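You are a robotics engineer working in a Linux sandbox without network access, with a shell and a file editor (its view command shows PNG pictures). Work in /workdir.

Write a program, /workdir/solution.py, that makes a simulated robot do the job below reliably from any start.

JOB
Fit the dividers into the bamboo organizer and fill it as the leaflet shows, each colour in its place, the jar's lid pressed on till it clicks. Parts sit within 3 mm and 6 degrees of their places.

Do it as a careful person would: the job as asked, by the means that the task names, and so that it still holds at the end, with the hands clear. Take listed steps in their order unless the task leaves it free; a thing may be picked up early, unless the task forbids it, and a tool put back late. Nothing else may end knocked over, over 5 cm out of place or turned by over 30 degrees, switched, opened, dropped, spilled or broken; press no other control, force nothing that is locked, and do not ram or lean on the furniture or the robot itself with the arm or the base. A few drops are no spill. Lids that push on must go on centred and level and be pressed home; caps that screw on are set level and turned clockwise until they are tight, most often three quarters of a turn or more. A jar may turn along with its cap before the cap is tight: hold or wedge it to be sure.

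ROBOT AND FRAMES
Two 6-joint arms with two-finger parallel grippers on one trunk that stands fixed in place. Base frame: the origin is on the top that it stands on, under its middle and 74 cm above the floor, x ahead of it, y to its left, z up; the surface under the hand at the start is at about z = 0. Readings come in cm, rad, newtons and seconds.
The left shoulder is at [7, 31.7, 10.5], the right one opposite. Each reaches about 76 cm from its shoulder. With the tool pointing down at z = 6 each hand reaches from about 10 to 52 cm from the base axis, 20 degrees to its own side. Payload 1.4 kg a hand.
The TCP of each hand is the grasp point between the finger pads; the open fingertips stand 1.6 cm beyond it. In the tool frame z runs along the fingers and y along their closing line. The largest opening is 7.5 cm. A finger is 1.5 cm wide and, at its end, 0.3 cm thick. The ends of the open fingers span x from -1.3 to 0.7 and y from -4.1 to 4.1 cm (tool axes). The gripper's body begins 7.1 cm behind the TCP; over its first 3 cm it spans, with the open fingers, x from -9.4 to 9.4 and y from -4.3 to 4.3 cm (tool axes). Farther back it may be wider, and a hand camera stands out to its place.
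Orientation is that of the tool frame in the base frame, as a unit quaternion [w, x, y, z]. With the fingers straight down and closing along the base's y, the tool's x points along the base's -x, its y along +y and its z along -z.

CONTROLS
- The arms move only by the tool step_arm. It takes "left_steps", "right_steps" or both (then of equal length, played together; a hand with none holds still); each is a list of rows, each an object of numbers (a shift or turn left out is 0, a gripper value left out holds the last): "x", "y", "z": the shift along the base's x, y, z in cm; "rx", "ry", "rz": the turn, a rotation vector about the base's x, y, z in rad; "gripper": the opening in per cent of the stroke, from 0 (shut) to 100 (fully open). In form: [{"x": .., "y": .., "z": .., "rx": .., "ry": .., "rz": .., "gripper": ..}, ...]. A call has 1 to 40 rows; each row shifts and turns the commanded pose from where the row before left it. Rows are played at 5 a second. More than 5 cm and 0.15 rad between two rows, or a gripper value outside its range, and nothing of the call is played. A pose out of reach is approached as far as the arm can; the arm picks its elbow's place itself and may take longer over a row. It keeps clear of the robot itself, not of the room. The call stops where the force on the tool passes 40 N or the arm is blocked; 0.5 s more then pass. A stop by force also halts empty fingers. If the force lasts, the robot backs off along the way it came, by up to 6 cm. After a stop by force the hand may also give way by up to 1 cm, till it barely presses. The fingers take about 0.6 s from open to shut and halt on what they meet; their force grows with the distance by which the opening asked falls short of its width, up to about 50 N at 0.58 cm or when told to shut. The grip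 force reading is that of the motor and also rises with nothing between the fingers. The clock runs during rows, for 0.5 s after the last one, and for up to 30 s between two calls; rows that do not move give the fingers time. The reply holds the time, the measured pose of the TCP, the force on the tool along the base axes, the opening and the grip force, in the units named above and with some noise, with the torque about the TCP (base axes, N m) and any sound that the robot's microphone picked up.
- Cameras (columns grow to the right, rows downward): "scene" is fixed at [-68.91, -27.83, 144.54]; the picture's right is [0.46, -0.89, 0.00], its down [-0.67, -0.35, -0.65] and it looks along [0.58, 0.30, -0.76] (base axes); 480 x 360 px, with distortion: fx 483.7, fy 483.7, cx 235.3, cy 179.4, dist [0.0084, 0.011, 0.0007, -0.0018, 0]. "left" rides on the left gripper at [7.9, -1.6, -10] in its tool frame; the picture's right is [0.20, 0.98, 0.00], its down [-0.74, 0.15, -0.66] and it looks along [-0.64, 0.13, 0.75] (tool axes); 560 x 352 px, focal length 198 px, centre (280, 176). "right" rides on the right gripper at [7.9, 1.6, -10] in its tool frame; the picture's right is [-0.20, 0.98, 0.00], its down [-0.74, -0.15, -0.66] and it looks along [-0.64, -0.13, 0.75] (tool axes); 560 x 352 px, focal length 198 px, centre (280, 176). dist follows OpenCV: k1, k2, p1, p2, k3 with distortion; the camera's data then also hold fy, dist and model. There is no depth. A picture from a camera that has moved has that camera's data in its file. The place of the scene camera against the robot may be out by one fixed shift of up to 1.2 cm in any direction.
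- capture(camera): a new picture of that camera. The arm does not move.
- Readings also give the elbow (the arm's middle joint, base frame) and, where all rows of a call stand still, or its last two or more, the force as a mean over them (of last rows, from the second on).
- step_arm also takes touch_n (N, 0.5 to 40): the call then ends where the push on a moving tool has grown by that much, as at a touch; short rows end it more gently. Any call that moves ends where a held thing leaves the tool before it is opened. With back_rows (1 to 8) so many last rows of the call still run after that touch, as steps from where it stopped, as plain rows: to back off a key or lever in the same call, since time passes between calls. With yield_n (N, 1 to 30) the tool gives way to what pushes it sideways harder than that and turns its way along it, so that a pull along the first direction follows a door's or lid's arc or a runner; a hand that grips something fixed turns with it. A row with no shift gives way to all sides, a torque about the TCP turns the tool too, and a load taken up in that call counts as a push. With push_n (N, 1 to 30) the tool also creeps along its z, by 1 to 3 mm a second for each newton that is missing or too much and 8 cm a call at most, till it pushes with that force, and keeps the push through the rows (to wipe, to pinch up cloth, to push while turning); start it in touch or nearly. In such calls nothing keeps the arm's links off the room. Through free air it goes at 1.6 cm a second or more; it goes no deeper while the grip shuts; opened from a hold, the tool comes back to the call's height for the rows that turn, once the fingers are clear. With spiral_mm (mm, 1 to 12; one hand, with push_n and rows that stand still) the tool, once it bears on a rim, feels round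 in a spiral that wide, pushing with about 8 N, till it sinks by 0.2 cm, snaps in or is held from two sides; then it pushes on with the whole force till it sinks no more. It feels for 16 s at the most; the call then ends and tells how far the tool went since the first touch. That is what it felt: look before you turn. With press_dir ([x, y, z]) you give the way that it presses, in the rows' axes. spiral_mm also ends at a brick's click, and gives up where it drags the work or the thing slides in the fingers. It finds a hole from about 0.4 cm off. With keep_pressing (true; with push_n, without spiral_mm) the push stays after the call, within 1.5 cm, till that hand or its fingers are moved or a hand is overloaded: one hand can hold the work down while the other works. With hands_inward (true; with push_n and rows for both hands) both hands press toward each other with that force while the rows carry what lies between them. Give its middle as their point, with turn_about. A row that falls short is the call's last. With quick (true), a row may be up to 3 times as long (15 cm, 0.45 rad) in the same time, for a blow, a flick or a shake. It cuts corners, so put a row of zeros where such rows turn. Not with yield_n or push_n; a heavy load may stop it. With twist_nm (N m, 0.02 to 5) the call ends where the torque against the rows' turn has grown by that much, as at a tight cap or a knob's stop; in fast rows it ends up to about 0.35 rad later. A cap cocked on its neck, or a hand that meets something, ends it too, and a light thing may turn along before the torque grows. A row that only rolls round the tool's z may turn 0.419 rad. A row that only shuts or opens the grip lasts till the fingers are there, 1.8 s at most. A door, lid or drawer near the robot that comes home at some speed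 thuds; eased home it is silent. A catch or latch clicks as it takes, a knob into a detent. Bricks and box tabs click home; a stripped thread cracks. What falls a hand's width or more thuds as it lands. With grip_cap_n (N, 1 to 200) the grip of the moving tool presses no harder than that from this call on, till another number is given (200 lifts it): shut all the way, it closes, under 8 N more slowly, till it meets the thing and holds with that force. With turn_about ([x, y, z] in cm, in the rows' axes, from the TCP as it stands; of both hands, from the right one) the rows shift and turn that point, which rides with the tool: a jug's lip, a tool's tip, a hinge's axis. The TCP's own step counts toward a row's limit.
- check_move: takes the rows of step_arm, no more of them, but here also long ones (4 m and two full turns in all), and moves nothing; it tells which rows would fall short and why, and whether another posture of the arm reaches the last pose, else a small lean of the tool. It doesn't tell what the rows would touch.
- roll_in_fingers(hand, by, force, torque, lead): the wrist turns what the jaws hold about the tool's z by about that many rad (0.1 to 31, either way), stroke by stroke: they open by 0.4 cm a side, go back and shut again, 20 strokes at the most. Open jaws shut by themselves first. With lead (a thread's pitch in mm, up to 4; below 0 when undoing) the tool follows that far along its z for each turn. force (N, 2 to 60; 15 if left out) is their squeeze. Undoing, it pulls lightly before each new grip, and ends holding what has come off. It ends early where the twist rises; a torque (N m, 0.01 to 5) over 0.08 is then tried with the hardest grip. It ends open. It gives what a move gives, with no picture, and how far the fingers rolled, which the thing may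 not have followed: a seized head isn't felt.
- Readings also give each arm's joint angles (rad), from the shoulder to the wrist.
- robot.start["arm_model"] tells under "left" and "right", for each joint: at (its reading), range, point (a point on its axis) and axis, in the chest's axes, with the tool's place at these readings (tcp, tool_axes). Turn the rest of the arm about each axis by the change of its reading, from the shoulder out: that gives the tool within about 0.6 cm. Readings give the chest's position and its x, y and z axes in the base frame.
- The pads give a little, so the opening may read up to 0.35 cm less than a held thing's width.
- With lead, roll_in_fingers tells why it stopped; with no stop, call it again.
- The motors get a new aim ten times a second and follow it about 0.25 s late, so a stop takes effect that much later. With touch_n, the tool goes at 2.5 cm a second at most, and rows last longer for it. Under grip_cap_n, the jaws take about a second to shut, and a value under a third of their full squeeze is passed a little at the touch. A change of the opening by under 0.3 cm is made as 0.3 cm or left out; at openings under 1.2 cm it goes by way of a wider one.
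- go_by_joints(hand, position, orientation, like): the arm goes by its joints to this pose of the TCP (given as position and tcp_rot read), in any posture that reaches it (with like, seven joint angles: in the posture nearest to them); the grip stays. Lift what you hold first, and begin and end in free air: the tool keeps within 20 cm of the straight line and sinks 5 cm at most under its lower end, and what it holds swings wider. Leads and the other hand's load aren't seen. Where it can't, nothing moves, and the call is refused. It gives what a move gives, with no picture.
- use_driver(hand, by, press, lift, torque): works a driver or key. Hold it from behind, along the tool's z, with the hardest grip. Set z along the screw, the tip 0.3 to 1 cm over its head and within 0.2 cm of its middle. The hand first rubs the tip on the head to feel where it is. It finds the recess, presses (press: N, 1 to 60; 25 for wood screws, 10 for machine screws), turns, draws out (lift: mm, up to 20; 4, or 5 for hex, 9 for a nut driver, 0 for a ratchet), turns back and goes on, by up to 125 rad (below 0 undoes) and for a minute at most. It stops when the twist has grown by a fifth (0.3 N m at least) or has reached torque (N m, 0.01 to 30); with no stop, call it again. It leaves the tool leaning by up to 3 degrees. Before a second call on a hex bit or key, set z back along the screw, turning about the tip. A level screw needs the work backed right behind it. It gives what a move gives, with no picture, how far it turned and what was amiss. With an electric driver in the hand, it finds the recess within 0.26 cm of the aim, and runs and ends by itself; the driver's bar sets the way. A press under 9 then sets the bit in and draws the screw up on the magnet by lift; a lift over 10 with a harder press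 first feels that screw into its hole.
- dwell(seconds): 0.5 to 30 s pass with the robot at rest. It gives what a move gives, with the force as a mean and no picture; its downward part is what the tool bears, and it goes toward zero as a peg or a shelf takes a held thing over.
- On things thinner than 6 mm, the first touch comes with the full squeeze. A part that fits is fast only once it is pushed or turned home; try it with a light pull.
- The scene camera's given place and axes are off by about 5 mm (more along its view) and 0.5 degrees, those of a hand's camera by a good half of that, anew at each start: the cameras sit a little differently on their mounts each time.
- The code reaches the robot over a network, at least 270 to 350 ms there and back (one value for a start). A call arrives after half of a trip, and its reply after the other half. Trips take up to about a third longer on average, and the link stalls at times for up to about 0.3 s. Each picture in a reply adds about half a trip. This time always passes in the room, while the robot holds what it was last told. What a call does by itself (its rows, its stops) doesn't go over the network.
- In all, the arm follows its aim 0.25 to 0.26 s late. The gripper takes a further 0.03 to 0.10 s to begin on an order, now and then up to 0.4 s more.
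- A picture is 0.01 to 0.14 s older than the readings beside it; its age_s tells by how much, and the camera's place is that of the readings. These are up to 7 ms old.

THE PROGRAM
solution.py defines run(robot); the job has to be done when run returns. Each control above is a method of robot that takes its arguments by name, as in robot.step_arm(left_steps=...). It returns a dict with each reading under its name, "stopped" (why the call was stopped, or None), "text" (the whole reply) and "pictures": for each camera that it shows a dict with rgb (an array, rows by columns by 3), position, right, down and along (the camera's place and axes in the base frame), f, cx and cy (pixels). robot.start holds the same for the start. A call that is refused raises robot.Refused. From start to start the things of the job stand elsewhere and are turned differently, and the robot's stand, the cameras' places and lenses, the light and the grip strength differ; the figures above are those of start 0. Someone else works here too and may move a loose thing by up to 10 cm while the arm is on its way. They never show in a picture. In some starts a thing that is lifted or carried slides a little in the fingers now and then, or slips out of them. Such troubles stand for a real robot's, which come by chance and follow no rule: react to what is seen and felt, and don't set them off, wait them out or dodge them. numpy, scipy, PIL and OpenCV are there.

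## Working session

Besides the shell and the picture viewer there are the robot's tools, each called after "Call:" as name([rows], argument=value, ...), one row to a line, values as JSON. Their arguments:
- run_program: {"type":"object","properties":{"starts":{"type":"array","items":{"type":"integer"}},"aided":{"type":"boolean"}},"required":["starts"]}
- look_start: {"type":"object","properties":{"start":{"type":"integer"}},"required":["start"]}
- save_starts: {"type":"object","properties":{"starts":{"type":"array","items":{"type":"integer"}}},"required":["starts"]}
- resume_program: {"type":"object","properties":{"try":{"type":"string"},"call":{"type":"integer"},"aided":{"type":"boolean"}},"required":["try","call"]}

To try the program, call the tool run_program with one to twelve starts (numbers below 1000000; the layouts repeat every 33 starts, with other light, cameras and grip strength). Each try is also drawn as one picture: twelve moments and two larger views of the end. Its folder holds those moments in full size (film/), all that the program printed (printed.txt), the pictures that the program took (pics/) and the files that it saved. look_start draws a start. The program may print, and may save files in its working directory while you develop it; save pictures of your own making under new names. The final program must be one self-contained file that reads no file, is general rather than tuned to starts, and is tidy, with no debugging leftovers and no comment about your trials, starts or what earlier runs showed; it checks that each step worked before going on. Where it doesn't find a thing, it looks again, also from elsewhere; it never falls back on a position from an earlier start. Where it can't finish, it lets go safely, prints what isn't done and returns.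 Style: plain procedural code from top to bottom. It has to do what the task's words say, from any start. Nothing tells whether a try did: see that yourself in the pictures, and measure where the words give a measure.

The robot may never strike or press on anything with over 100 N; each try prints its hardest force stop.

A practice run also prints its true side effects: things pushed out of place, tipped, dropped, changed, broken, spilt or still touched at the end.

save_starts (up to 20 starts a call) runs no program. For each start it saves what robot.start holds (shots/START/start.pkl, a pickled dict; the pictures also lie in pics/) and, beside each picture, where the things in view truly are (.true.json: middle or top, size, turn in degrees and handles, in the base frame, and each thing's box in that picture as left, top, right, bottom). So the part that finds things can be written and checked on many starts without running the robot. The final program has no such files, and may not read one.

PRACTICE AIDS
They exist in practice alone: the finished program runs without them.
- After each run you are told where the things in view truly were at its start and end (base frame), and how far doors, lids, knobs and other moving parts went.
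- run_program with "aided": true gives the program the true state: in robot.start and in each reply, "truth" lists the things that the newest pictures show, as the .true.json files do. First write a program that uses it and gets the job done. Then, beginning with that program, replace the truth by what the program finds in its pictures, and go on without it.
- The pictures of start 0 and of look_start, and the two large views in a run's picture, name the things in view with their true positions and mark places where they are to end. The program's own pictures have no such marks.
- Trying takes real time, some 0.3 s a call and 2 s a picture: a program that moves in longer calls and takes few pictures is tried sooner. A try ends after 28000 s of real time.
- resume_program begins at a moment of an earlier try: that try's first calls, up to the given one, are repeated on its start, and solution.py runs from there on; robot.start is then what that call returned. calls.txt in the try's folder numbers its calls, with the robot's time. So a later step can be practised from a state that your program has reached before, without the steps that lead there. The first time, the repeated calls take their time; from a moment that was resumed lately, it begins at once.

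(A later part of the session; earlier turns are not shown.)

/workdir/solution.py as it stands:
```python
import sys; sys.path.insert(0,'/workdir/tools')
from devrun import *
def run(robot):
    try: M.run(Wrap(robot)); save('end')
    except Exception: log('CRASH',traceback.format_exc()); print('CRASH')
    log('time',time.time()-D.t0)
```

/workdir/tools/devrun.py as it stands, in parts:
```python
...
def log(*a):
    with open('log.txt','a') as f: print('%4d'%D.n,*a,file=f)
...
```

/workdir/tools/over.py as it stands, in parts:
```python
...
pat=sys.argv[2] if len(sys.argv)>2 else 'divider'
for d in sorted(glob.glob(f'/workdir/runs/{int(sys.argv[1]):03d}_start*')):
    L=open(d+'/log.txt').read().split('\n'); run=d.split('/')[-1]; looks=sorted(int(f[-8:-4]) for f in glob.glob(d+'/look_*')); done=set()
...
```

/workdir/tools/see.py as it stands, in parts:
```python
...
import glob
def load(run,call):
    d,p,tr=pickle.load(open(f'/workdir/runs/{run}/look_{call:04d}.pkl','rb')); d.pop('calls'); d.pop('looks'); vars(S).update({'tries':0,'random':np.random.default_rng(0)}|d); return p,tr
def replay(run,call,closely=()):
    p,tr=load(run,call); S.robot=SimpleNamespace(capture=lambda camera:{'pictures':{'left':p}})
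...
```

```bash
cd /workdir; grep -v weak runs/021_start41/log.txt | tail -32 | cut -c1-170; grep -v weak runs/021_start61/log.txt | awk '$1>105 && $1<175' | cut -c1-170
```

```text
  78 closed rack 2.83 7.7
  82 way rack 438.6200547776973 r72 az-27 h29 -> r53 az-40 h12
  82 handle rack [26.   33.    6.36] [ 4.72 -5.1   4.19] tilt 56
  95 closed rack 2.99 9.7
  99 way rack 96.07052921949634 r56 az-38 h33 -> r52 az-41 h16
  99 handle rack [7.   7.   2.82] [ 0.49 -1.7   4.15] tilt 36
 109 closed rack 3.24 9.6
 113 way rack 0.0 r53 az-41 h16 -> r53 az-41 h16
 113 RESULT arranged None
 113 SNAP arranged
 114 grip first long divider cost 1.6 [ 0.46 -0.    3.77] tilt 32
 126 closed first long divider 0.32 30.7
 135 over first long divider [-0.41 -0.    5.16  0.07  4.34 -0.09] None
 136 start first long divider [-0.51 -0.05  4.62  0.    4.38 -0.06] [-1.4 -0.5 -0.3]
 137 start first long divider [-0.09 -0.04  4.34  0.15  4.57 -0.59] [ 2.2 -0.2  1.4]
 138 start first long divider [-0.01 -0.04  3.75 -0.27  2.04 -0.45] [1.9 0.  1.5]
 139 start first long divider [-0.08 -0.02  3.51 -0.19  1.57 -0.66] [-0.7  1.1  2.2]
 140 lower first long divider [2.96 3.32 0.  ] [-1.5  0.9  3.1]
 141 lower first long divider [2.42 2.65 0.  ] [-1.1  0.2  1.1]
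 142 lower first long divider [1.87 2.17 0.  ] [-0.7  1.6  2.2]
 143 lower first long divider [1.32 1.96 0.  ] [-0.5  1.3 10. ]
 144 lower first long divider [1.46 1.98 1.  ] [-2.3  1.5  5.2]
 145 lower first long divider [1.48 1.95 2.  ] [-0.1  1.   9.3]
 146 lower first long divider [1.45 1.97 3.  ] [0.5 0.2 7.9]
 147 lower first long divider [1.47 1.96 4.  ] [-2.6  1.   4.5]
 148 TROUBLE first long divider the first long divider does not go in at ['put_in']
 150 TRUE inhand first long divider [0.72 0.71 0.02] tilt 12 (11) op 0.32
 150 TROUBLE first long divider the first long divider cannot be put in as it is held at ['put_in', 'choose_turn']
 152 TROUBLE first long divider the first long divider cannot be put in as it is held at ['put_in', 'choose_turn']
 154 TROUBLE first long divider the first long divider cannot be put in as it is held at ['put_in', 'choose_turn']
 157 SNAP end
 157 time 939.8844347000122
 106 closed second long divider 0.34 30.1
 110 TRUE inhand second long divider [ 0.16  0.23 -0.71] tilt 1 (1) op 0.32
 116 over second long divider [-0.38  0.03  5.08  0.06  4.1  -0.18] None
 117 start second long divider [-0.45  0.07  4.41  0.06  4.2   0.24] [-0.5  0.5  0.4]
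 118 start second long divider [-0.33 -0.1   4.48  0.    5.08 -0.19] [ 1.5 -0.5  0.4]
 119 start second long divider [-0.11 -0.11  3.81 -0.14  2.49 -0.06] [-2.2  1.5  1.8]
 120 start second long divider [-0.07 -0.14  3.48  0.16  1.67 -0.04] [-1.5  0.3  2.4]
 121 lower second long divider [2.93 3.37 0.  ] [-1.1  0.9  3. ]
 122 lower second long divider [2.47 2.84 0.  ] [-1.9  0.2  2. ]
 123 lower second long divider [1.94 2.35 0.  ] [-1.   0.8  6. ]
 124 lower second long divider [1.85 2.34 1.  ] [-1.7  1.3  6.2]
 125 lower second long divider [1.84 2.34 2.  ] [-0.5  0.8  4.2]
 126 lower second long divider [1.44 2.25 0.  ] [-4.1  1.3 14.6]
 127 lower second long divider [1.75 2.33 1.  ] [-1.6 -0.2  7.1]
 128 lower second long divider [1.83 2.35 2.  ] [ 0.6 -0.3  4.3]
 129 lower second long divider [1.85 2.31 3.  ] [-2.2  0.6  4. ]
 130 lower second long divider [1.81 2.3  4.  ] [-1.7 -0.2  3.9]
 131 lower second long divider [1.4 2.2 0. ] [-3.8  1.1 15.4]
 132 lower second long divider [1.7 2.3 1. ] [-1.7  0.3  4.5]
 133 lower second long divider [1.8  2.32 2.  ] [-1.8  0.3  1.8]
 134 lower second long divider [1.82 2.31 3.  ] [-0.4  0.1  3.2]
 135 lower second long divider [1.81 2.31 4.  ] [-1.5 -0.1  3.2]
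 136 lower second long divider [1.41 2.2  0.  ] [-2.7  0.6 14.3]
 137 lower second long divider [1.7  2.28 1.  ] [ 0.4 -0.4  6.1]
 138 lower second long divider [1.78 2.29 2.  ] [-0.4  0.6  6.9]
 139 lower second long divider [1.79 2.3  3.  ] [ 0.8 -0.5  3.2]
 140 lower second long divider [1.8  2.24 4.  ] [-2.6 -0.6  3.9]
 141 TROUBLE second long divider the second long divider does not go in at ['put_in']
 143 TRUE inhand second long divider [ 0.61 -0.   -0.31] tilt 12 (10) op 0.32
 150 over second long divider [-0.4   0.07  5.14  0.18  4.35  0.08] None
 151 start second long divider [-0.48  0.12  4.51  0.18  4.35  0.08] [-0.1  0.5  0.7]
 152 start second long divider [-0.06  0.08  4.31  0.05  4.55  0.21] [ 0.2 -0.9 -0.1]
 153 start second long divider [-0.03  0.05  3.71  0.25  2.21 -0.03] [-1.   0.6 -0.5]
 154 start second long divider [-0.   -0.01  3.34  0.31  1.39 -0.01] [ 0.7  0.4 -0.3]
 155 lower second long divider [2.79 3.04 0.  ] [-0.1  0.9  0.2]
 156 lower second long divider [2.24 2.46 0.  ] [-0.6 -0.2  2.1]
 157 lower second long divider [1.69 1.92 0.  ] [0.8 0.  0.4]
 158 lower second long divider [1.14 1.52 0.  ] [0.3 0.2 1. ]
 159 lower second long divider [0.62 0.94 0.  ] [-0.2  0.2 -0.1]
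 160 lower second long divider [0.07 0.4  0.  ] [-0.1 -0.3  1.9]
 161 lower second long divider [-0.3   0.14  0.  ] [ 0.  -0.2  2.1]
 162 lower second long divider [-0.3   0.13  0.  ] [-0.3  0.1  2.4]
 163 lower second long divider [-0.3   0.02  1.  ] [ 0.2 -0.1  2.1]
 167 SITS second long divider [-0.07 -0.04 -0.   -0.61 -0.09  0.  ] 
 167 RESULT second long divider True
 167 SNAP second_long_divider
 168 grip first cross divider cost 2.7 [-0.22 -0.    3.8 ] tilt 24
```

```bash
cd /workdir/tools; export OMP_NUM_THREADS=1 OPENBLAS_NUM_THREADS=1; sed -i "s#sorted(glob.glob(f'/workdir/runs/{int(sys.argv\[1\]):03d}_start\*'))#sorted([f[:-8] for f in glob.glob(f'/workdir/runs/{int(sys.argv[1]):03d}_start*/log.txt')])#" over.py; python3 over.py 21; grep -h "start .* divider" ../runs/021_start5[17]/log.txt | head -24 | cut -c1-130; ls ../runs/021_start53/look_00[67]*; python3 see.py 021_start53 70 107 k=2 raw=1 n=2 closely=organizer "crop=(80,0,480,260)"
```

```text
41 135 first lon [ 0.68  6.04 -0.06] tilt 4/4.6 grip 0.5 t32 sd [0.06 0.02 0.05 0.42 0.14] FAIL
51 59 first lon [ 0.12 -0.01 -0.06] tilt 4/4.5 grip 0.5 t24 sd [0.09 0.02 0.07 0.64 0.18] 
51 96 second lo [-0.03 -0.05  0.06] tilt 4/3.9 grip 0.5 t24 sd [0.09 0.02 0.08 0.65 0.21] 
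51 134 first cro [ 0.06 -0.05  0.02] tilt 6/5.8 grip -0.3 t16 sd [0.04 0.02 0.07 0.38 0.14] 
51 176 second cr [ 0.14 -0.02  0.  ] tilt 5/5.8 grip -0.4 t16 sd [0.05 0.02 0.07 0.51 0.16] 
51 218 short div [-0.04  0.06 -0.26] tilt 5/8.4 grip 1.4 t16 sd [0.07 0.02 0.09 0.85 0.21] 
52 97 first lon [0.03 0.03 0.07] tilt 4/4.5 grip 0.9 t31 sd [0.06 0.02 0.05 0.45 0.17] 
52 145 second lo [0.2  0.06 0.06] tilt 3/3.8 grip 0.7 t31 sd [0.07 0.02 0.05 0.52 0.17] 
52 189 first cro [ 0.22 -0.11  0.02] tilt 5/5.4 grip -0.6 t36 sd [0.06 0.01 0.06 0.34 0.14] FAIL
52 261 second cr [ 0.09 -0.   -0.03] tilt 5/5.5 grip -0.6 t28 sd [0.08 0.02 0.09 0.56 0.16] FAIL
53 71 first lon [ 4.66 -0.03  0.01] tilt 4/4.4 grip 1.1 t32 sd [0.05 0.02 0.05 0.34 0.14] FAIL
57 82 first lon [0.02 0.02 0.08] tilt 4/4.3 grip 0.6 t32 sd [0.06 0.02 0.05 0.4  0.15] 
57 121 second lo [-0.02 -0.03  0.09] tilt 5/4.2 grip 0.3 t32 sd [0.07 0.02 0.05 0.5  0.15] 
57 162 first cro [ 0.06 -0.01  0.06] tilt 5/5.8 grip -0.2 t23 sd [0.06 0.01 0.07 0.5  0.14] 
57 207 second cr [0.08 0.11 0.01] tilt 6/6.0 grip -0.7 t32 sd [0.06 0.01 0.06 0.43 0.13] 
57 247 short div [-0.    0.02  0.12] tilt 8/8.4 grip 1.4 t24 sd [0.14 0.02 0.1  1.45 0.22] 
61 78 first lon [0.04 0.09 0.11] tilt 4/4.2 grip 0.4 t33 sd [0.06 0.02 0.05 0.41 0.14] 
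61 116 second lo [ 0.11 -0.04 -0.18] tilt 4/4.0 grip -0.0 t31 sd [0.12 0.02 0.1  0.75 0.19] FAIL
61 190 first cro [ 0.17  0.06 -0.05] tilt 5/5.9 grip -0.3 t24 sd [0.05 0.02 0.07 0.41 0.12] 
61 230 second cr [ 0.03 -0.03  0.04] tilt 6/5.9 grip -0.9 t33 sd [0.06 0.01 0.06 0.45 0.12] 
61 276 short div [0.1  0.02 0.21] tilt 8/8.6 grip 1.8 t23 sd [0.14 0.03 0.11 1.56 0.23] 
  60 start first long divider [-0.3   0.11  4.36  0.15  3.81  0.06] [ 0.6 -0.4  0.5]
  61 start first long divider [-0.    0.    4.42 -0.15  4.74 -0.27] [ 0.8 -1.  -0.6]
  62 start first long divider [ 0.06 -0.1   3.63  0.08  2.24 -0.01] [ 0.4 -0.1  0.5]
  63 start first long divider [ 0.1   0.03  3.32 -0.04  1.15 -0.21] [-0.4 -0.5  0.2]
  99 start second long divider [-0.26  0.01  4.27 -0.11  3.94  0.05] [-0.2  0.1  0.8]
 100 start second long divider [ 0.12 -0.09  4.28 -0.17  4.55  0.15] [ 1.9 -0.4  0.2]
 101 start second long divider [ 0.15 -0.01  3.65 -0.15  2.13  0.11] [ 0.3  0.4 -0.9]
 102 start second long divider [ 0.14 -0.    3.22 -0.24  1.04 -0.07] [ 0.4 -0.4 -0.9]
 138 start first cross divider [-0.4  -0.    4.54  0.    5.48  0.09] [-0.5 -0.4  0.2]
 139 start first cross divider [ 0.11 -0.02  4.31 -0.15  5.94  0.  ] [-0.7  1.1  0. ]
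 140 start first cross divider [ 0.14 -0.01  3.48 -0.14  2.23  0.14] [0.9 0.1 0.8]
 141 start first cross divider [ 0.14 -0.    3.07 -0.05  1.13  0.19] [-0.5  0.8  0.2]
 181 start second cross divider [-0.34 -0.13  4.23 -0.48  5.67  0.06] [ 0.4 -0.6  0.4]
 182 start second cross divider [ 0.01 -0.07  4.23 -0.48  6.16 -0.14] [ 0.9 -0.6 -0.1]
 183 start second cross divider [ 0.05 -0.09  3.54 -0.32  2.79  0.37] [0.4 0.4 0.7]
 184 start second cross divider [ 0.12 -0.09  3.08 -0.08  1.11  0.26] [ 0.2  1.  -0.8]
 221 start short divider [-0.35 -0.05  4.5   0.06  8.32 -0.03] [0.4 0.4 1.1]
 222 start short divider [ 0.02 -0.03  4.31  0.05  8.99 -0.24] [-0.6  2.3  0.2]
 223 start short divider [ 0.21 -0.01  3.51  0.08  3.23  0.18] [ 0.7  0.4 -0.4]
 224 start short divider [ 0.18 -0.04  3.08 -0.05  1.2   0.22] [0.  0.4 1. ]
  85 start first long divider [-0.34  0.05  4.45  0.12  3.82 -0.06] [0.8 0.9 0.2]
  86 start first long divider [ 0.05  0.06  4.38  0.03  4.21 -0.45] [ 0.1 -0.1 -0.1]
  87 start first long divider [ 0.05  0.07  3.83  0.52  1.98 -0.16] [-0.9  0.5 -0.4]
  88 start first long divider [ 0.09  0.03  3.32  0.5   1.11 -0.08] [-0.9 -0.4  0.4]
../runs/021_start53/look_0061.pkl
../runs/021_start53/look_0065.pkl
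../runs/021_start53/look_0067.pkl
../runs/021_start53/look_0069.pkl
../runs/021_start53/look_0071.pklTraceback (most recent call last):
  File "/workdir/tools/see.py", line 16, in <module>
    v,tr=replay(sys.argv[1],c,o['closely'].split(',') if 'closely' in o else ()); k=float(o.get('k',1)); k=int(k); crop=eval(o.get('crop','(0,0,560,280)'))
         ~~~~~~^^^^^^^^^^^^^^^^^^^^^^^^^^^^^^^^^^^^^^^^^^^^^^^^^^^^^^^^^^^^^^^^^
  File "/workdir/tools/see.py", line 7, in replay
    p,tr=load(run,call); S.robot=SimpleNamespace(capture=lambda camera:{'pictures':{'left':p}})
         ~~~~^^^^^^^^^^
  File "/workdir/tools/see.py", line 5, in load
    d,p,tr=pickle.load(open(f'/workdir/runs/{run}/look_{call:04d}.pkl','rb')); d.pop('calls'); d.pop('looks'); vars(S).update({'tries':0,'random':np.random.default_rng(0)}|d); return p,tr
                       ~~~~^^^^^^^^^^^^^^^^^^^^^^^^^^^^^^^^^^^^^^^^^^^^^^^^^
FileNotFoundError: [Errno 2] No such file or directory: '/workdir/runs/021_start53/look_0070.pkl'
```

```bash
cd /workdir/tools; export OMP_NUM_THREADS=1 OPENBLAS_NUM_THREADS=1; head -14 ../runs/021_start41/log.txt | cut -c1-150; head -8 ../runs/021_start53/log.txt | cut -c1-150;  python3 see.py 021_start53 55 61 65 71 k=1 raw=1 n=4 closely=organizer "crop=(60,0,500,280)"
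```

```text
  18 flip [296.4 297.5]
  18 weak organizer 0.55 len 246
  18 weak organizer 0.56 len 210
  18 weak organizer 0.58 len 129
  18 weak organizer 0.48 len 99
  18 weak organizer 0.42 len 36
  22 weak organizer 0.50 len 450
  22 flip [386.46 495.14]
  24 weak organizer 0.48 len 384
  24 weak organizer 0.56 len 261
  24 weak organizer 0.50 len 450
  24 weak organizer 0.52 len 363
  28 RESULT survey []
  28 SNAP survey
  18 flip [582.38 801.64]
  22 flip [804.05 602.21]
  24 RESULT survey []
  24 SNAP survey
  24 way organizer 264.08153765683426 r39 az-15 h57 -> r34 az-12 h-17
  24 handle organizer [27.  27.   0.4] [ 0.1 -7.7  3.9] tilt 0
  27 TRUE moved bamboo organizer [43.5 19.8  2.3] -> [48.1 25.8  2.3] tilt 0
  27 weak rack 0.56 len 54
55 seen ['rack'] lost set()
61 seen ['rack'] lost set()
65 seen ['first long divider', 'rack'] lost set()
71 seen ['first long divider', 'organizer', 'pink lipstick', 'rack', 'stand'] lost set()
```

View /workdir/v/a.png

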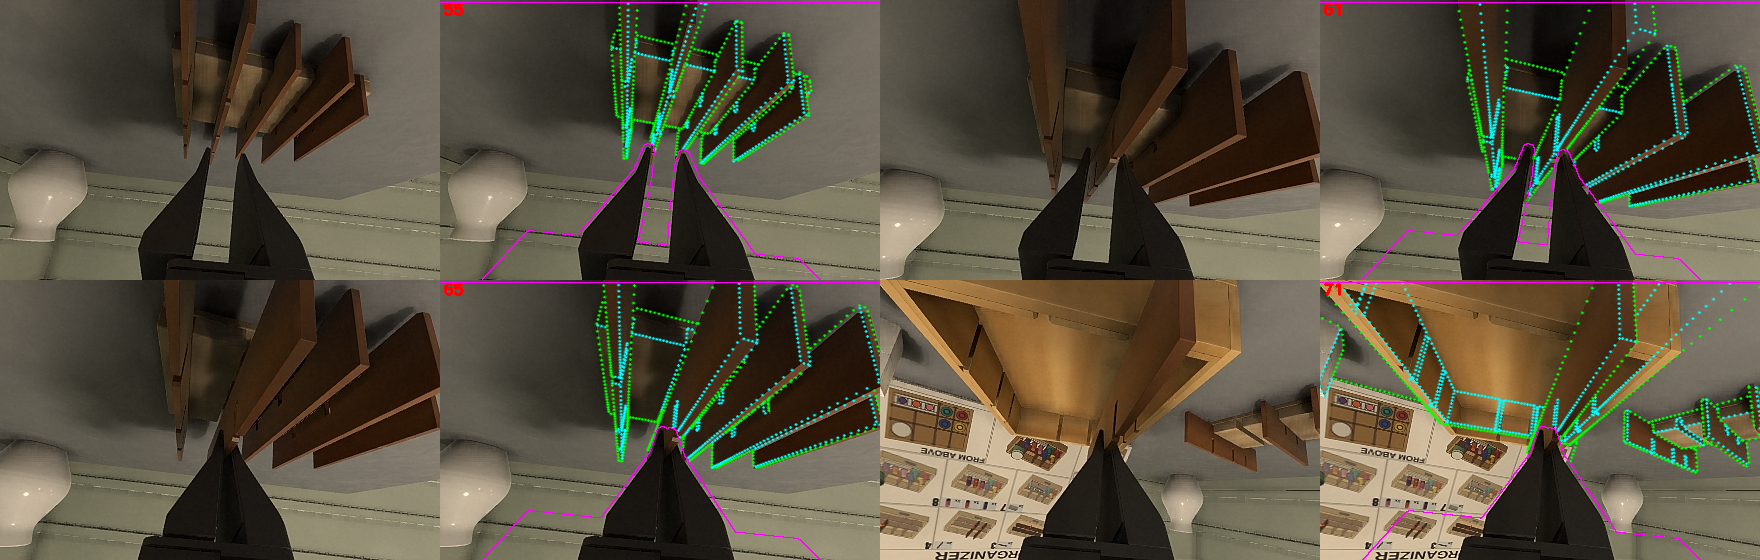

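```bash
cd /workdir/tools; export OMP_NUM_THREADS=1 OPENBLAS_NUM_THREADS=1; sed -n 5,12p ../runs/021_start53/log.txt | cut -c1-150; ls ../runs/021_start53/look_00[23]* | xargs -n1 basename | tr '\n' ' '; python3 see.py 021_start53 27 29 32 38 k=1 raw=1 n=4 closely=organizer "crop=(60,0,500,280)"; cp ../v/a.png ../v/b.png; python3 see.py 021_start41 6 20 22 24 k=1 raw=1 n=4 closely=organizer "crop=(60,0,500,280)"
```

```text
  24 way organizer 264.08153765683426 r39 az-15 h57 -> r34 az-12 h-17
  24 handle organizer [27.  27.   0.4] [ 0.1 -7.7  3.9] tilt 0
  27 TRUE moved bamboo organizer [43.5 19.8  2.3] -> [48.1 25.8  2.3] tilt 0
  27 weak rack 0.56 len 54
  29 weak rack 0.48 len 69
  30 weak rack 0.43 len 63
  34 closed organizer 1.01 34.0
  38 TRUE moved bamboo organizer [48.1 25.8  2.3] -> [44.  20.3  2.3] tilt 0
look_0020.pkl look_0022.pkl look_0024.pkl look_0027.pkl look_0029.pkl look_0030.pkl look_0033.pkl look_0038.pkl 27 seen ['organizer'] lost set()
29 seen ['organizer'] lost set()Traceback (most recent call last):
  File "/workdir/tools/see.py", line 16, in <module>
    v,tr=replay(sys.argv[1],c,o['closely'].split(',') if 'closely' in o else ()); k=float(o.get('k',1)); k=int(k); crop=eval(o.get('crop','(0,0,560,280)'))
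         ~~~~~~^^^^^^^^^^^^^^^^^^^^^^^^^^^^^^^^^^^^^^^^^^^^^^^^^^^^^^^^^^^^^^^^^
  File "/workdir/tools/see.py", line 7, in replay
    p,tr=load(run,call); S.robot=SimpleNamespace(capture=lambda camera:{'pictures':{'left':p}})
         ~~~~^^^^^^^^^^
  File "/workdir/tools/see.py", line 5, in load
    d,p,tr=pickle.load(open(f'/workdir/runs/{run}/look_{call:04d}.pkl','rb')); d.pop('calls'); d.pop('looks'); vars(S).update({'tries':0,'random':np.random.default_rng(0)}|d); return p,tr
                       ~~~~^^^^^^^^^^^^^^^^^^^^^^^^^^^^^^^^^^^^^^^^^^^^^^^^^
FileNotFoundError: [Errno 2] No such file or directory: '/workdir/runs/021_start53/look_0032.pkl'
Traceback (most recent call last):
  File "/workdir/tools/see.py", line 16, in <module>
    v,tr=replay(sys.argv[1],c,o['closely'].split(',') if 'closely' in o else ()); k=float(o.get('k',1)); k=int(k); crop=eval(o.get('crop','(0,0,560,280)'))
         ~~~~~~^^^^^^^^^^^^^^^^^^^^^^^^^^^^^^^^^^^^^^^^^^^^^^^^^^^^^^^^^^^^^^^^^
  File "/workdir/tools/see.py", line 10, in replay
    try: seen=M.look(*closely)
              ~~~~~~^^^^^^^^^^
  File "/workdir/main.py", line 1255, in look
    view = make_view(take_picture())
  File "/workdir/tools/see.py", line 9, in <lambda>
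    M.make_view=lambda q:keep.append(mv(q)) or keep[0]
                                     ~~^^^
  File "/workdir/main.py", line 513, in make_view
    features = colour_features(cv2.GaussianBlur(rgb, (0, 0), 0.6))
  File "/workdir/main.py", line 497, in colour_features
    light = np.log((rgb + 6) / (S.table_colour + 6))
                                ^^^^^^^^^^^^^^
AttributeError: 'types.SimpleNamespace' object has no attribute 'table_colour'
```

View /workdir/v/b.png

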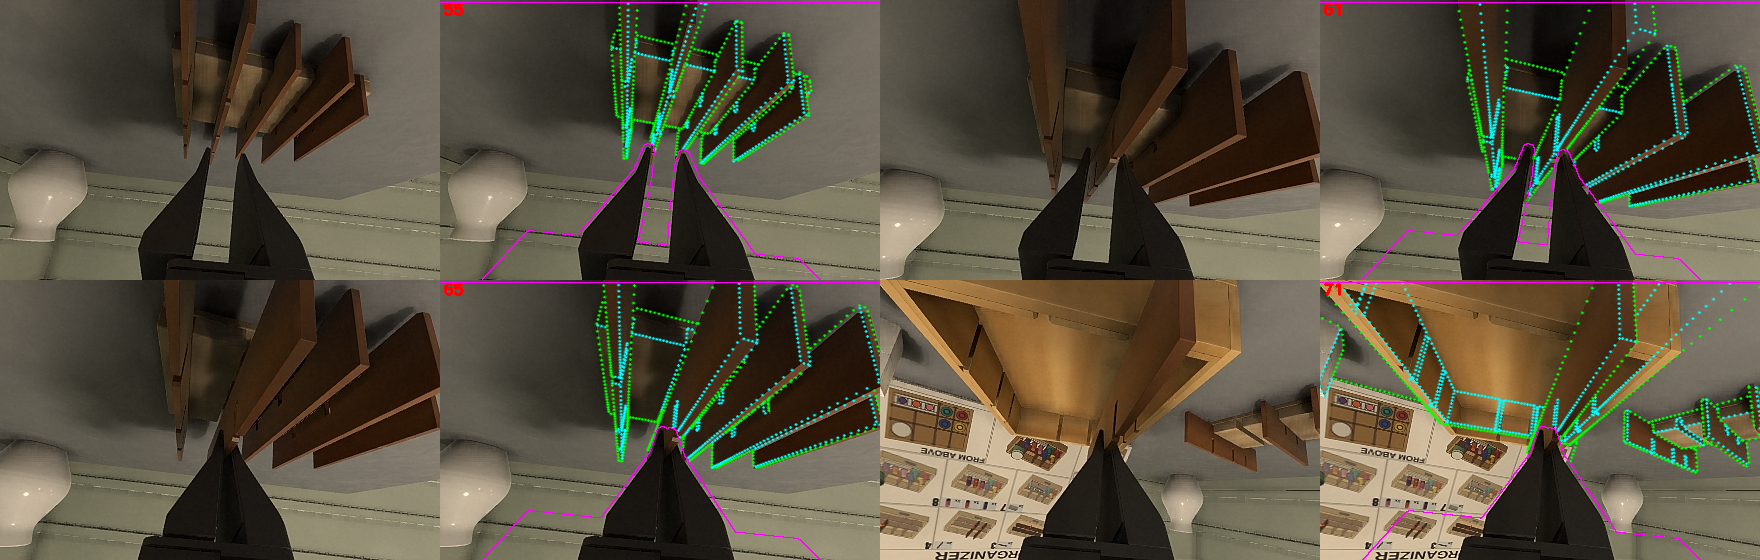

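```bash
cd /workdir/tools; export OMP_NUM_THREADS=1 OPENBLAS_NUM_THREADS=1; python3 - <<'E'
s=open('see.py').read()
s=s.replace("def load(run,call):\n","def load(run,call):\n    call=max(k for k in (int(f[-8:-4]) for f in glob.glob(f'/workdir/runs/{run}/look_*')) if k<=call)\n")
open('see.py','w').write(s)
E
python3 see.py 021_start53 27 29 33 38 k=1 n=4 closely=organizer "crop=(60,0,500,280)"; cp ../v/a.png ../v/b.png; python3 see.py 021_start41 20 22 24 26 k=1 n=4 closely=organizer "crop=(60,0,500,280)"; python3 -c "
import cv2,numpy as np
cv2.imwrite('../v/a.png',np.vstack([cv2.imread('../v/b.png'),cv2.imread('../v/a.png')]))"
```

```text
27 seen ['organizer'] lost set()
29 seen ['organizer'] lost set()
33 seen ['organizer'] lost set()
38 seen ['organizer', 'rack'] lost set()
20 seen ['organizer'] lost set()
22 seen [] lost set()
24 seen ['pink lipstick', 'stand'] lost set()
26 seen [] lost set()
```

View /workdir/v/a.png

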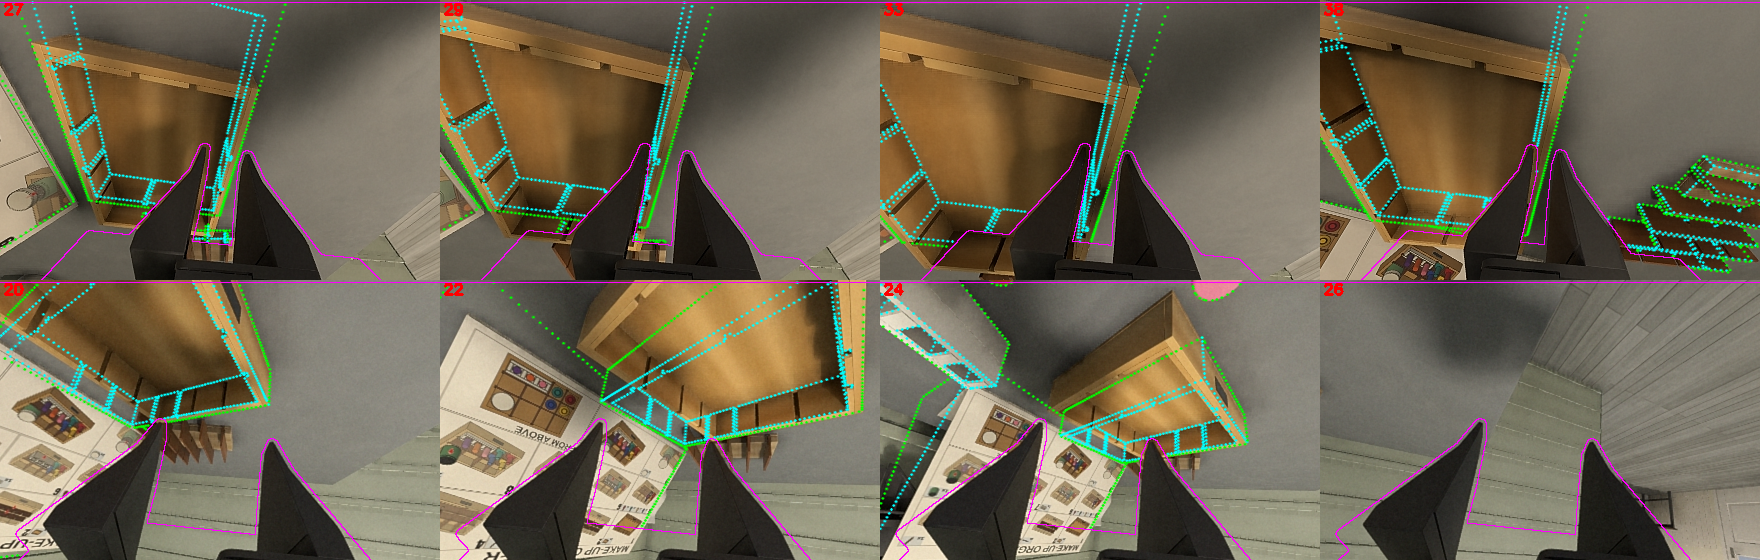

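```bash
cd /workdir; grep -v weak runs/021_start52/log.txt | awk '$1>186 && $1<215 || $1>252' | cut -c1-150 | sed 's/ \+/ /g' | head -70;  awk '$1>328' runs/021_start61/log.txt | cut -c1-150 | sed 's/ \+/ /g' | uniq -f1 | head -30
```

```text
 193 over first cross divider [-0.38 -0.03 5.09 0.09 5.7 -0.13] None
 194 start first cross divider [-0.24 -0.01 4.13 -0.58 5.48 0.19] [ 1.3 -1.6 0.5]
 195 start first cross divider [0.26 0.18 4.45 0.19 5.95 0.2 ] [0.1 0. 1.1]
 196 start first cross divider [ 0.32 0.12 3.89 -0.12 2.44 0.26] [ 0.5 -1.4 3.5]
 197 start first cross divider [0.24 0.09 3.82 0.13 1.74 0.18] [-1.5 -1.5 7.5]
 198 lower first cross divider [3.26 3.86 0. ] [-0.8 -1.6 7.2]
 199 lower first cross divider [3.36 3.88 1. ] [ 0.3 -1.3 5.3]
 200 lower first cross divider [3.38 3.91 2. ] [ 0.6 -1.5 5.7]
 201 lower first cross divider [3.41 3.87 3. ] [-2.3 2. 2.4]
 202 lower first cross divider [3.37 3.88 4. ] [-1.6 0.6 1.8]
 203 lower first cross divider [2.98 3.81 0. ] [-0.7 -1.3 8.1]
 204 lower first cross divider [3.31 3.83 1. ] [-2.6 1.4 2.8]
 205 lower first cross divider [3.33 3.86 2. ] [-1.4 -0.8 4.5]
 206 lower first cross divider [3.36 3.87 3. ] [-0.2 -1.1 4.5]
 207 lower first cross divider [3.37 3.91 4. ] [-0.2 -1.6 5.8]
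 208 TROUBLE first cross divider the first cross divider does not go in at ['put_in']
 254 closed second cross divider 0.35 27.0
 256 TRUE inhand second cross divider [-0.35 -0.61 0.42] tilt 1 (0) op 0.35
 261 over second cross divider [-0.38 -0.02 5.04 -0.45 5.51 -0.04] None
 262 start second cross divider [-0.48 -0.05 4.32 0.12 5.96 0.25] [ 1.8 -1.6 0.2]
 263 start second cross divider [-0.26 0.06 4.47 0.27 6.99 0.45] [ 1.3 -0.2 -0.2]
 264 start second cross divider [-0.12 0.13 3.94 0.4 3.12 0.53] [-1.1 2. 2.2]
 265 start second cross divider [-0.25 0.09 3.81 0.5 2.45 0.27] [-1.5 1.9 6.6]
 266 lower second cross divider [3.26 3.84 0. ] [-2.2 -0.9 7.8]
 267 lower second cross divider [3.34 3.86 1. ] [-3.3 0.6 5.2]
 268 lower second cross divider [3.36 3.86 2. ] [-3.1 1.4 3.7]
 269 lower second cross divider [3.36 3.86 3. ] [-0.5 -0.4 8.2]
 270 lower second cross divider [3.36 3.88 4. ] [-1.9 -0.9 7.4]
 271 TROUBLE second cross divider the second cross divider does not go in at ['put_in']
 280 over second cross divider [-0.4 0.01 5.13 0.16 5.72 -0.12] None
 281 start second cross divider [-0.43 0.07 4.56 0.19 5.91 -0.05] [ 0.9 -0.3 -0.1]
 282 start second cross divider [-0.3 0.24 4.58 0.75 6.88 0.4 ] [ 1.6 -0.9 2.1]
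 283 start second cross divider [0.03 0.2 3.92 0.3 2.96 0.02] [-1.3 -1.2 6.9]
 284 start second cross divider [0.03 0.21 3.84 0.41 1.97 0. ] [-3.4 0.8 5.1]
 285 lower second cross divider [3.28 3.97 0. ] [-1.9 -1.4 8.4]
 286 lower second cross divider [3.47 4.02 1. ] [-0.7 -1. 7.5]
 287 lower second cross divider [3.52 4.02 2. ] [-1.4 -1.1 7.2]
 288 lower second cross divider [3.52 4.03 3. ] [-1.7 0.1 2.5]
 289 lower second cross divider [3.53 4.04 4. ] [-2. 0.4 1.5]
 290 TROUBLE second cross divider the second cross divider does not go in at ['put_in']
 303 over second cross divider [-0.44 0.02 5.12 0.05 5.86 -0.08] None
 304 start second cross divider [-0.34 0.13 4.62 0.12 5.87 -0.22] [ 0.1 0.8 -0.4]
 305 start second cross divider [-0.22 0.34 4.52 0.55 6.59 -0.21] [ 0.6 -0.2 1.3]
 306 start second cross divider [ 0.2 0.25 3.85 0.45 2.63 -0.09] [-2.4 1.6 2.2]
 307 start second cross divider [ 0.1 0.24 3.87 0.45 1.61 -0.1 ] [-2.1 0.1 5.6]
 308 lower second cross divider [3.31 3.99 0. ] [-1.5 -1.2 5. ]
 309 lower second cross divider [3.09 3.91 0. ] [-1.5 -0.4 8.8]
 310 lower second cross divider [3.41 3.96 1. ] [-0.9 -1.9 5.7]
 311 lower second cross divider [3.46 4. 2. ] [-1.1 -0.7 4.9]
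 312 lower second cross divider [3.5 3.98 3. ] [-2.4 0.7 1.7]
 313 lower second cross divider [3.48 4.02 4. ] [-0.9 0.8 1.2]
 314 lower second cross divider [3.12 3.9 0. ] [-3.2 2. 6.7]
 315 lower second cross divider [3.4 3.97 1. ] [-3.2 1.3 1.2]
 316 lower second cross divider [3.47 3.98 2. ] [-1.1 -1.4 7.3]
 317 lower second cross divider [3.48 3.97 3. ] [-2.1 1.6 2. ]
 318 lower second cross divider [3.47 4. 4. ] [-0.8 -0.4 4.2]
 319 lower second cross divider [3.1 3.89 0. ] [-1.2 -2.2 7.8]
 320 lower second cross divider [3.39 3.97 1. ] [ 0.2 -0.4 4.1]
 321 lower second cross divider [3.47 3.98 2. ] [ 0.5 -1.6 4.6]
 322 lower second cross divider [3.48 3.96 3. ] [-1.9 -0.8 4.4]
 323 lower second cross divider [3.46 3.98 4. ] [ 0.5 -1.6 4.7]
 324 lower second cross divider [3.08 3.91 0. ] [-1.5 -1.6 6.3]
 325 lower second cross divider [3.41 3.99 1. ] [-2.1 1.9 1.5]
 326 lower second cross divider [3.49 4.04 2. ] [-1.6 0.3 1.9]
 327 lower second cross divider [3.54 4.03 3. ] [ 0.8 -0.8 5.3]
 328 lower second cross divider [3.53 3.99 4. ] [-2.3 0.4 1.9]
 329 lower second cross divider [3.09 3.88 0. ] [-2.2 -0.9 10.9]
 330 lower second cross divider [3.38 3.96 1. ] [-0.5 -0.7 4.7]
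 331 lower second cross divider [3.46 3.98 2. ] [-0.5 -0.8 5. ]
 332 lower second cross divider [3.48 4. 3. ] [-0.3 -1.1 5.5]
 333 SITS red polish [ 0.12 -0.07 -0.04 -0.72 1.2 -0. ] 
 333 RESULT red polish True
 333 SNAP red_polish
 334 check left hand would fall short: row 10 (row 10: the arm would meet the robot's body; short by 
 335 check left hand would fall short: row 8, 9, 10, 11, 12 (row 8: the arm would meet the robot's bo
 336 check left hand would fall short: row 9, 10, 11, 12 (row 9: the arm would meet the robot's body;
 337 check left hand would fall short: row 10 (row 10: the arm would meet the robot's body; short by 
 338 check left hand would fall short: row 8, 9, 10, 11, 12 (row 8: the arm would meet the robot's bo
 339 check left hand would fall short: row 10 (row 10: the arm would meet the robot's body; short by 
 340 grip teal polish cost 2.9 [ 0.09 -0.05 6.62] tilt 0
 345 TROUBLE teal polish the arm stopped: out of reach at ['pick_up', 'grasp', 'close_on', 'slide', 'play', 'send']
 348 check left hand would fall short: row 1, 2, 3, 4, 5, 6, 7, 8, 9, 10, 11, 12 (row 1: the arm woul
 349 check left hand would fall short: row 9, 10 (row 9: the arm would meet the robot's body; short b
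 350 check left hand would fall short: row 2, 3, 4, 5, 6, 7, 8, 9, 10 (row 2: the arm would meet the 
 351 check left hand would fall short: row 1, 2, 3, 4, 5, 6, 7, 8, 9, 10, 11, 12 (row 1: the arm woul
 352 check left hand would fall short: row 2, 3, 4, 5, 6, 7, 8, 9, 10 (row 2: the arm would meet the 
 353 check left hand would fall short: row 10 (row 10: the arm would meet the robot's body; short by 
 354 check left hand would fall short: row 9, 10 (row 9: the arm would meet the robot's body; short b
 356 check left hand would fall short: row 1, 2, 3, 4, 5, 6, 7, 8, 9, 10, 11, 12 (row 1: the arm woul
 357 check left hand would fall short: row 10 (row 10: the arm would meet the robot's body; short by 
 358 check left hand would fall short: row 1, 2, 3, 4, 5, 6, 7, 8, 9, 10, 11, 12 (row 1: the arm woul
 360 check left hand would fall short: row 10 (row 10: the arm would meet the robot's body; short by 
 361 check left hand would fall short: row 1, 2, 3, 4, 5, 6, 7, 8, 9, 10, 11, 12 (row 1: the arm woul
 362 way organizer 0.0 r35 az-12 h-14 -> r35 az-12 h-14
 363 check left hand would fall short: row 1, 2, 3, 4, 5, 6, 7, 8, 9, 10, 11, 12 (row 1: the arm woul
 364 check left hand would fall short: row 1, 2, 3, 4, 5, 6, 7, 8, 9, 10 (row 1: the arm would meet t
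 365 check left hand would fall short: row 9, 10 (row 9: the arm would meet the robot's body; short b
 366 check left hand would fall short: row 3, 4, 5, 6, 7, 8, 9, 10 (row 3: the arm would meet the rob
 367 check left hand would fall short: row 1, 2, 3, 4, 5, 6, 7, 8, 9, 10, 11, 12 (row 1: the arm woul
 368 check left hand would fall short: row 2, 3, 4, 5, 6, 7, 8, 9, 10 (row 2: the arm would meet the 
```

```bash
cd /workdir/tools; export OMP_NUM_THREADS=1 OPENBLAS_NUM_THREADS=1; python3 see.py 021_start52 261 273 280 303 k=2 raw=1 n=4 closely=organizer "crop=(170,0,390,240)"; grep -E "SITS|over" ../runs/021_start52/log.txt | cut -c1-120; grep "^34[1-7] " ../runs/021_start61/calls.txt | cut -c1-250; grep -E "^ 3(34|35|45|48)" ../runs/021_start61/log.txt
```

```text
261 seen ['organizer', 'rack', 'red polish', 'second cross divider'] lost set()
273 seen ['organizer', 'rack', 'red polish', 'second cross divider'] lost set()
280 seen ['organizer', 'rack', 'red polish', 'second cross divider'] lost set()
303 seen ['organizer', 'rack', 'red polish', 'second cross divider'] lost set()
 100 over first long divider [-0.38  0.    5.07  0.06  4.25  0.08] None
 115 SITS first long divider [ 0.01  0.01 -0.04 -0.    0.21 -0.22] 
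 149 over second long divider [-0.38 -0.08  5.17 -0.08  4.25  0.08] None
 163 SITS second long divider [ 0.03 -0.02 -0.03  0.2   0.04  0.07] 
 193 over first cross divider [-0.38 -0.03  5.09  0.09  5.7  -0.13] None
 223 over first cross divider [-0.46  0.07  5.28  0.27  5.94  0.22] None
 240 SITS first cross divider [0.03 0.   0.03 0.57 0.27 0.4 ] 
 261 over second cross divider [-0.38 -0.02  5.04 -0.45  5.51 -0.04] None
 280 over second cross divider [-0.4   0.01  5.13  0.16  5.72 -0.12] None
 303 over second cross divider [-0.44  0.02  5.12  0.05  5.86 -0.08] None
 349 over second cross divider [-0.4  -0.02  5.08  0.    5.64 -0.  ] None
341 705.9 s step_arm
342 714.7 s step_arm
343 715.3 s capture
344 716.3 s capture
345 718.9 s step_arm
346 720.5 s step_arm
347 721.0 s capture
 334 check left hand would fall short: row 10 (row 10: the arm would meet the robot's body; short by 
 335 check left hand would fall short: row 8, 9, 10, 11, 12 (row 8: the arm would meet the robot's bo
 345 TROUBLE teal polish the arm stopped: out of reach at ['pick_up', 'grasp', 'close_on', 'slide', 'play', 'send']
 348 check left hand would fall short: row 1, 2, 3, 4, 5, 6, 7, 8, 9, 10, 11, 12 (row 1: the arm woul
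```

View /workdir/v/a.png

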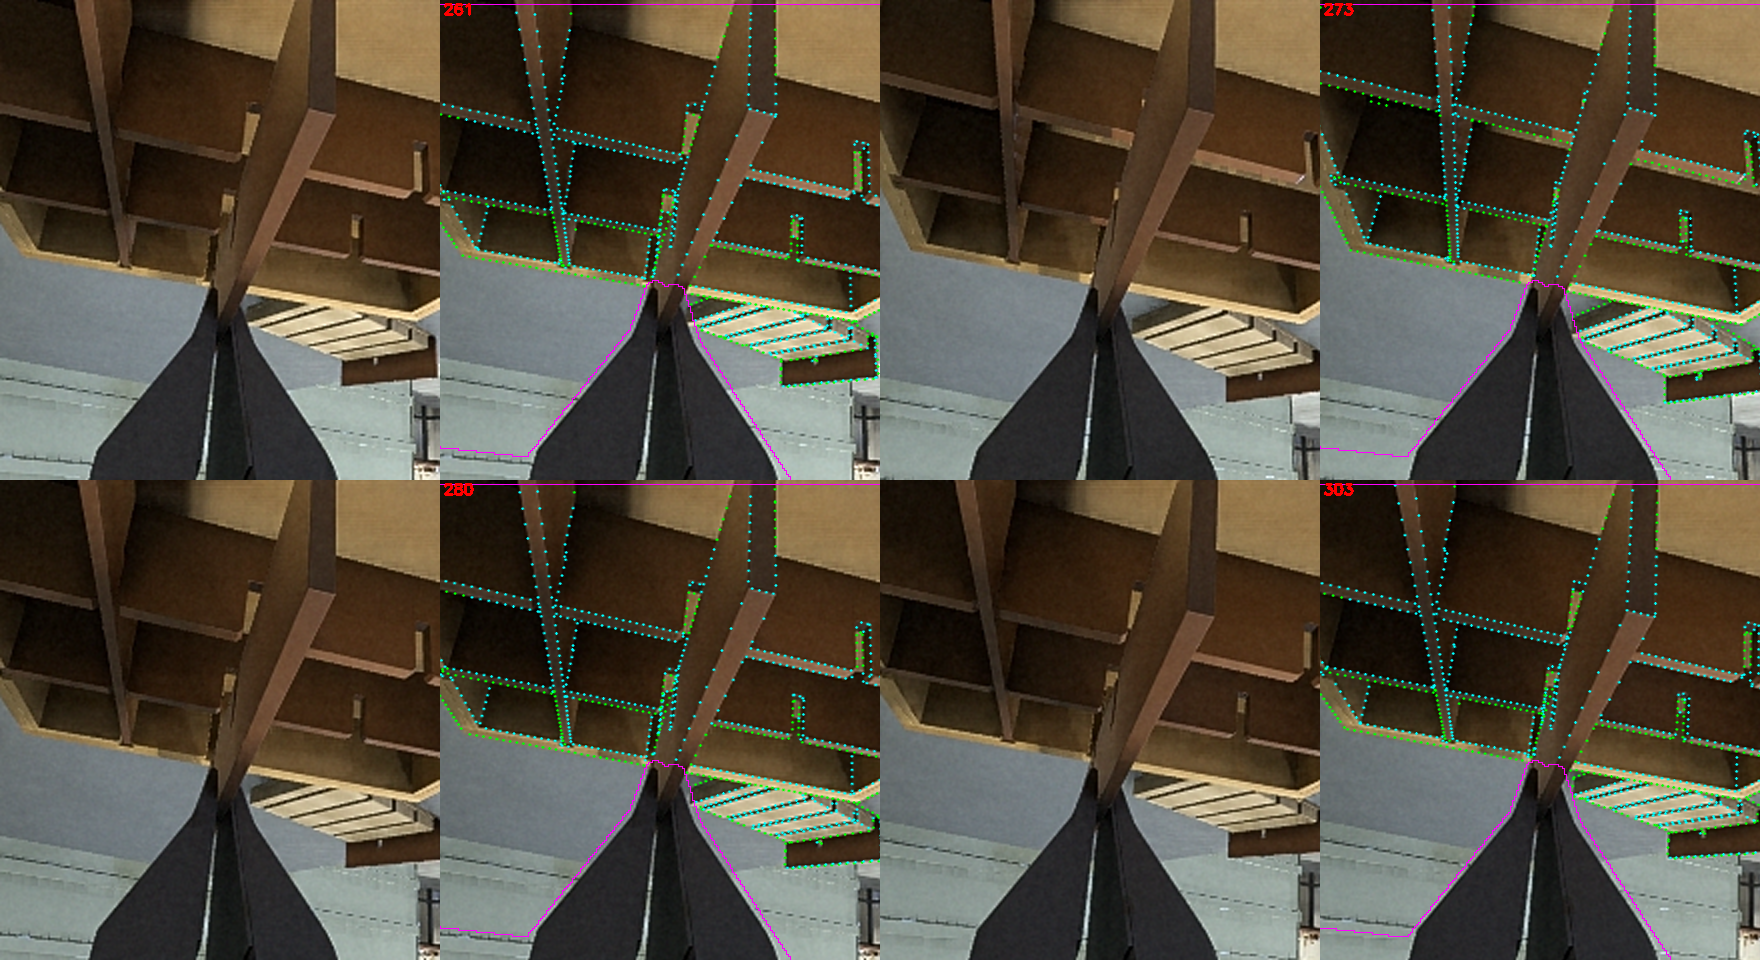

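```bash
cd /workdir; python3 - <<'E'
import re,glob,numpy as np
np.set_printoptions(precision=2,suppress=True)
for kind in ('polish','lipstick','long divider','cross divider','jar'):
    R=[]
    for f in glob.glob('runs/0[12][189]_start*/log.txt'):
        for l in open(f):
            m=re.match(r' *\d+ lower (.*?) \[(.*?)\] \[(.*?)\]',l)
            if m and kind in m[1]: R.append(np.r_[np.array(m[2].split(),float),np.array(m[3].split(),float)])
    R=np.array(R); lag=R[:,1]-R[:,0]; F=R[:,5]
    print(kind,len(R),[(('%.1f'%a),int(((lag>=a)&(lag<a+.1)).sum()),round(float(F[(lag>=a)&(lag<a+.1)].mean()),1)) for a in np.arange(-.2,.95,.1) if ((lag>=a)&(lag<a+.1)).any()])
E
ls runs | head -40 | tr '\n' ' '; grep -l -i "triang\|hyster\|track" runs/0*/solution.py
```

```text
polish 363 [('-0.2', 33, -0.1), ('-0.1', 57, -0.2), ('0.0', 89, -0.0), ('0.1', 47, 0.1), ('0.2', 24, 1.0), ('0.3', 5, 5.3), ('0.4', 40, 5.1), ('0.5', 48, 3.8), ('0.6', 2, 5.5), ('0.7', 4, 8.1), ('0.8', 8, 9.1)]
lipstick 115 [('-0.2', 3, -0.9), ('-0.1', 11, 0.2), ('0.0', 50, 0.1), ('0.1', 43, 0.2), ('0.2', 7, 0.3), ('0.3', 1, 7.4)]
long divider 850 [('-0.1', 1, -0.6), ('0.0', 39, 0.4), ('0.1', 60, 0.9), ('0.2', 45, 1.4), ('0.3', 61, 2.4), ('0.4', 182, 2.9), ('0.5', 233, 2.6), ('0.6', 56, 3.0), ('0.7', 18, 7.2), ('0.8', 111, 6.2), ('0.9', 62, 5.5)]
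cross divider 389 [('-0.2', 6, -0.4), ('-0.1', 35, -0.0), ('0.0', 69, 0.5), ('0.1', 56, 0.8), ('0.2', 33, 2.5), ('0.3', 22, 5.9), ('0.4', 112, 8.7), ('0.5', 56, 6.5), ('0.6', 6, 8.3), ('0.7', 4, 9.2), ('0.8', 4, 8.3)]
jar 133 [('-0.1', 11, 0.0), ('0.0', 41, -0.0), ('0.1', 30, -0.1), ('0.2', 11, 0.3), ('0.3', 3, 5.3), ('0.4', 26, 8.4), ('0.5', 15, 7.4), ('0.6', 1, 12.2)]
002_start1 004_start0 005_start0 006_start0 007_start1 007_start13 007_start19 007_start21 007_start35 007_start4 008_start35 009_start0 009_start1 009_start4 010_start10 010_start12 010_start14 010_start17 010_start22 010_start23 010_start29 010_start3 010_start32 010_start7 011_start0 011_start13 011_start3 012_start3 013_start0 013_start1 013_start13 013_start7 014_start0 014_start1 014_start13 014_start19 014_start3 014_start7 015_start1 016_start1 
```

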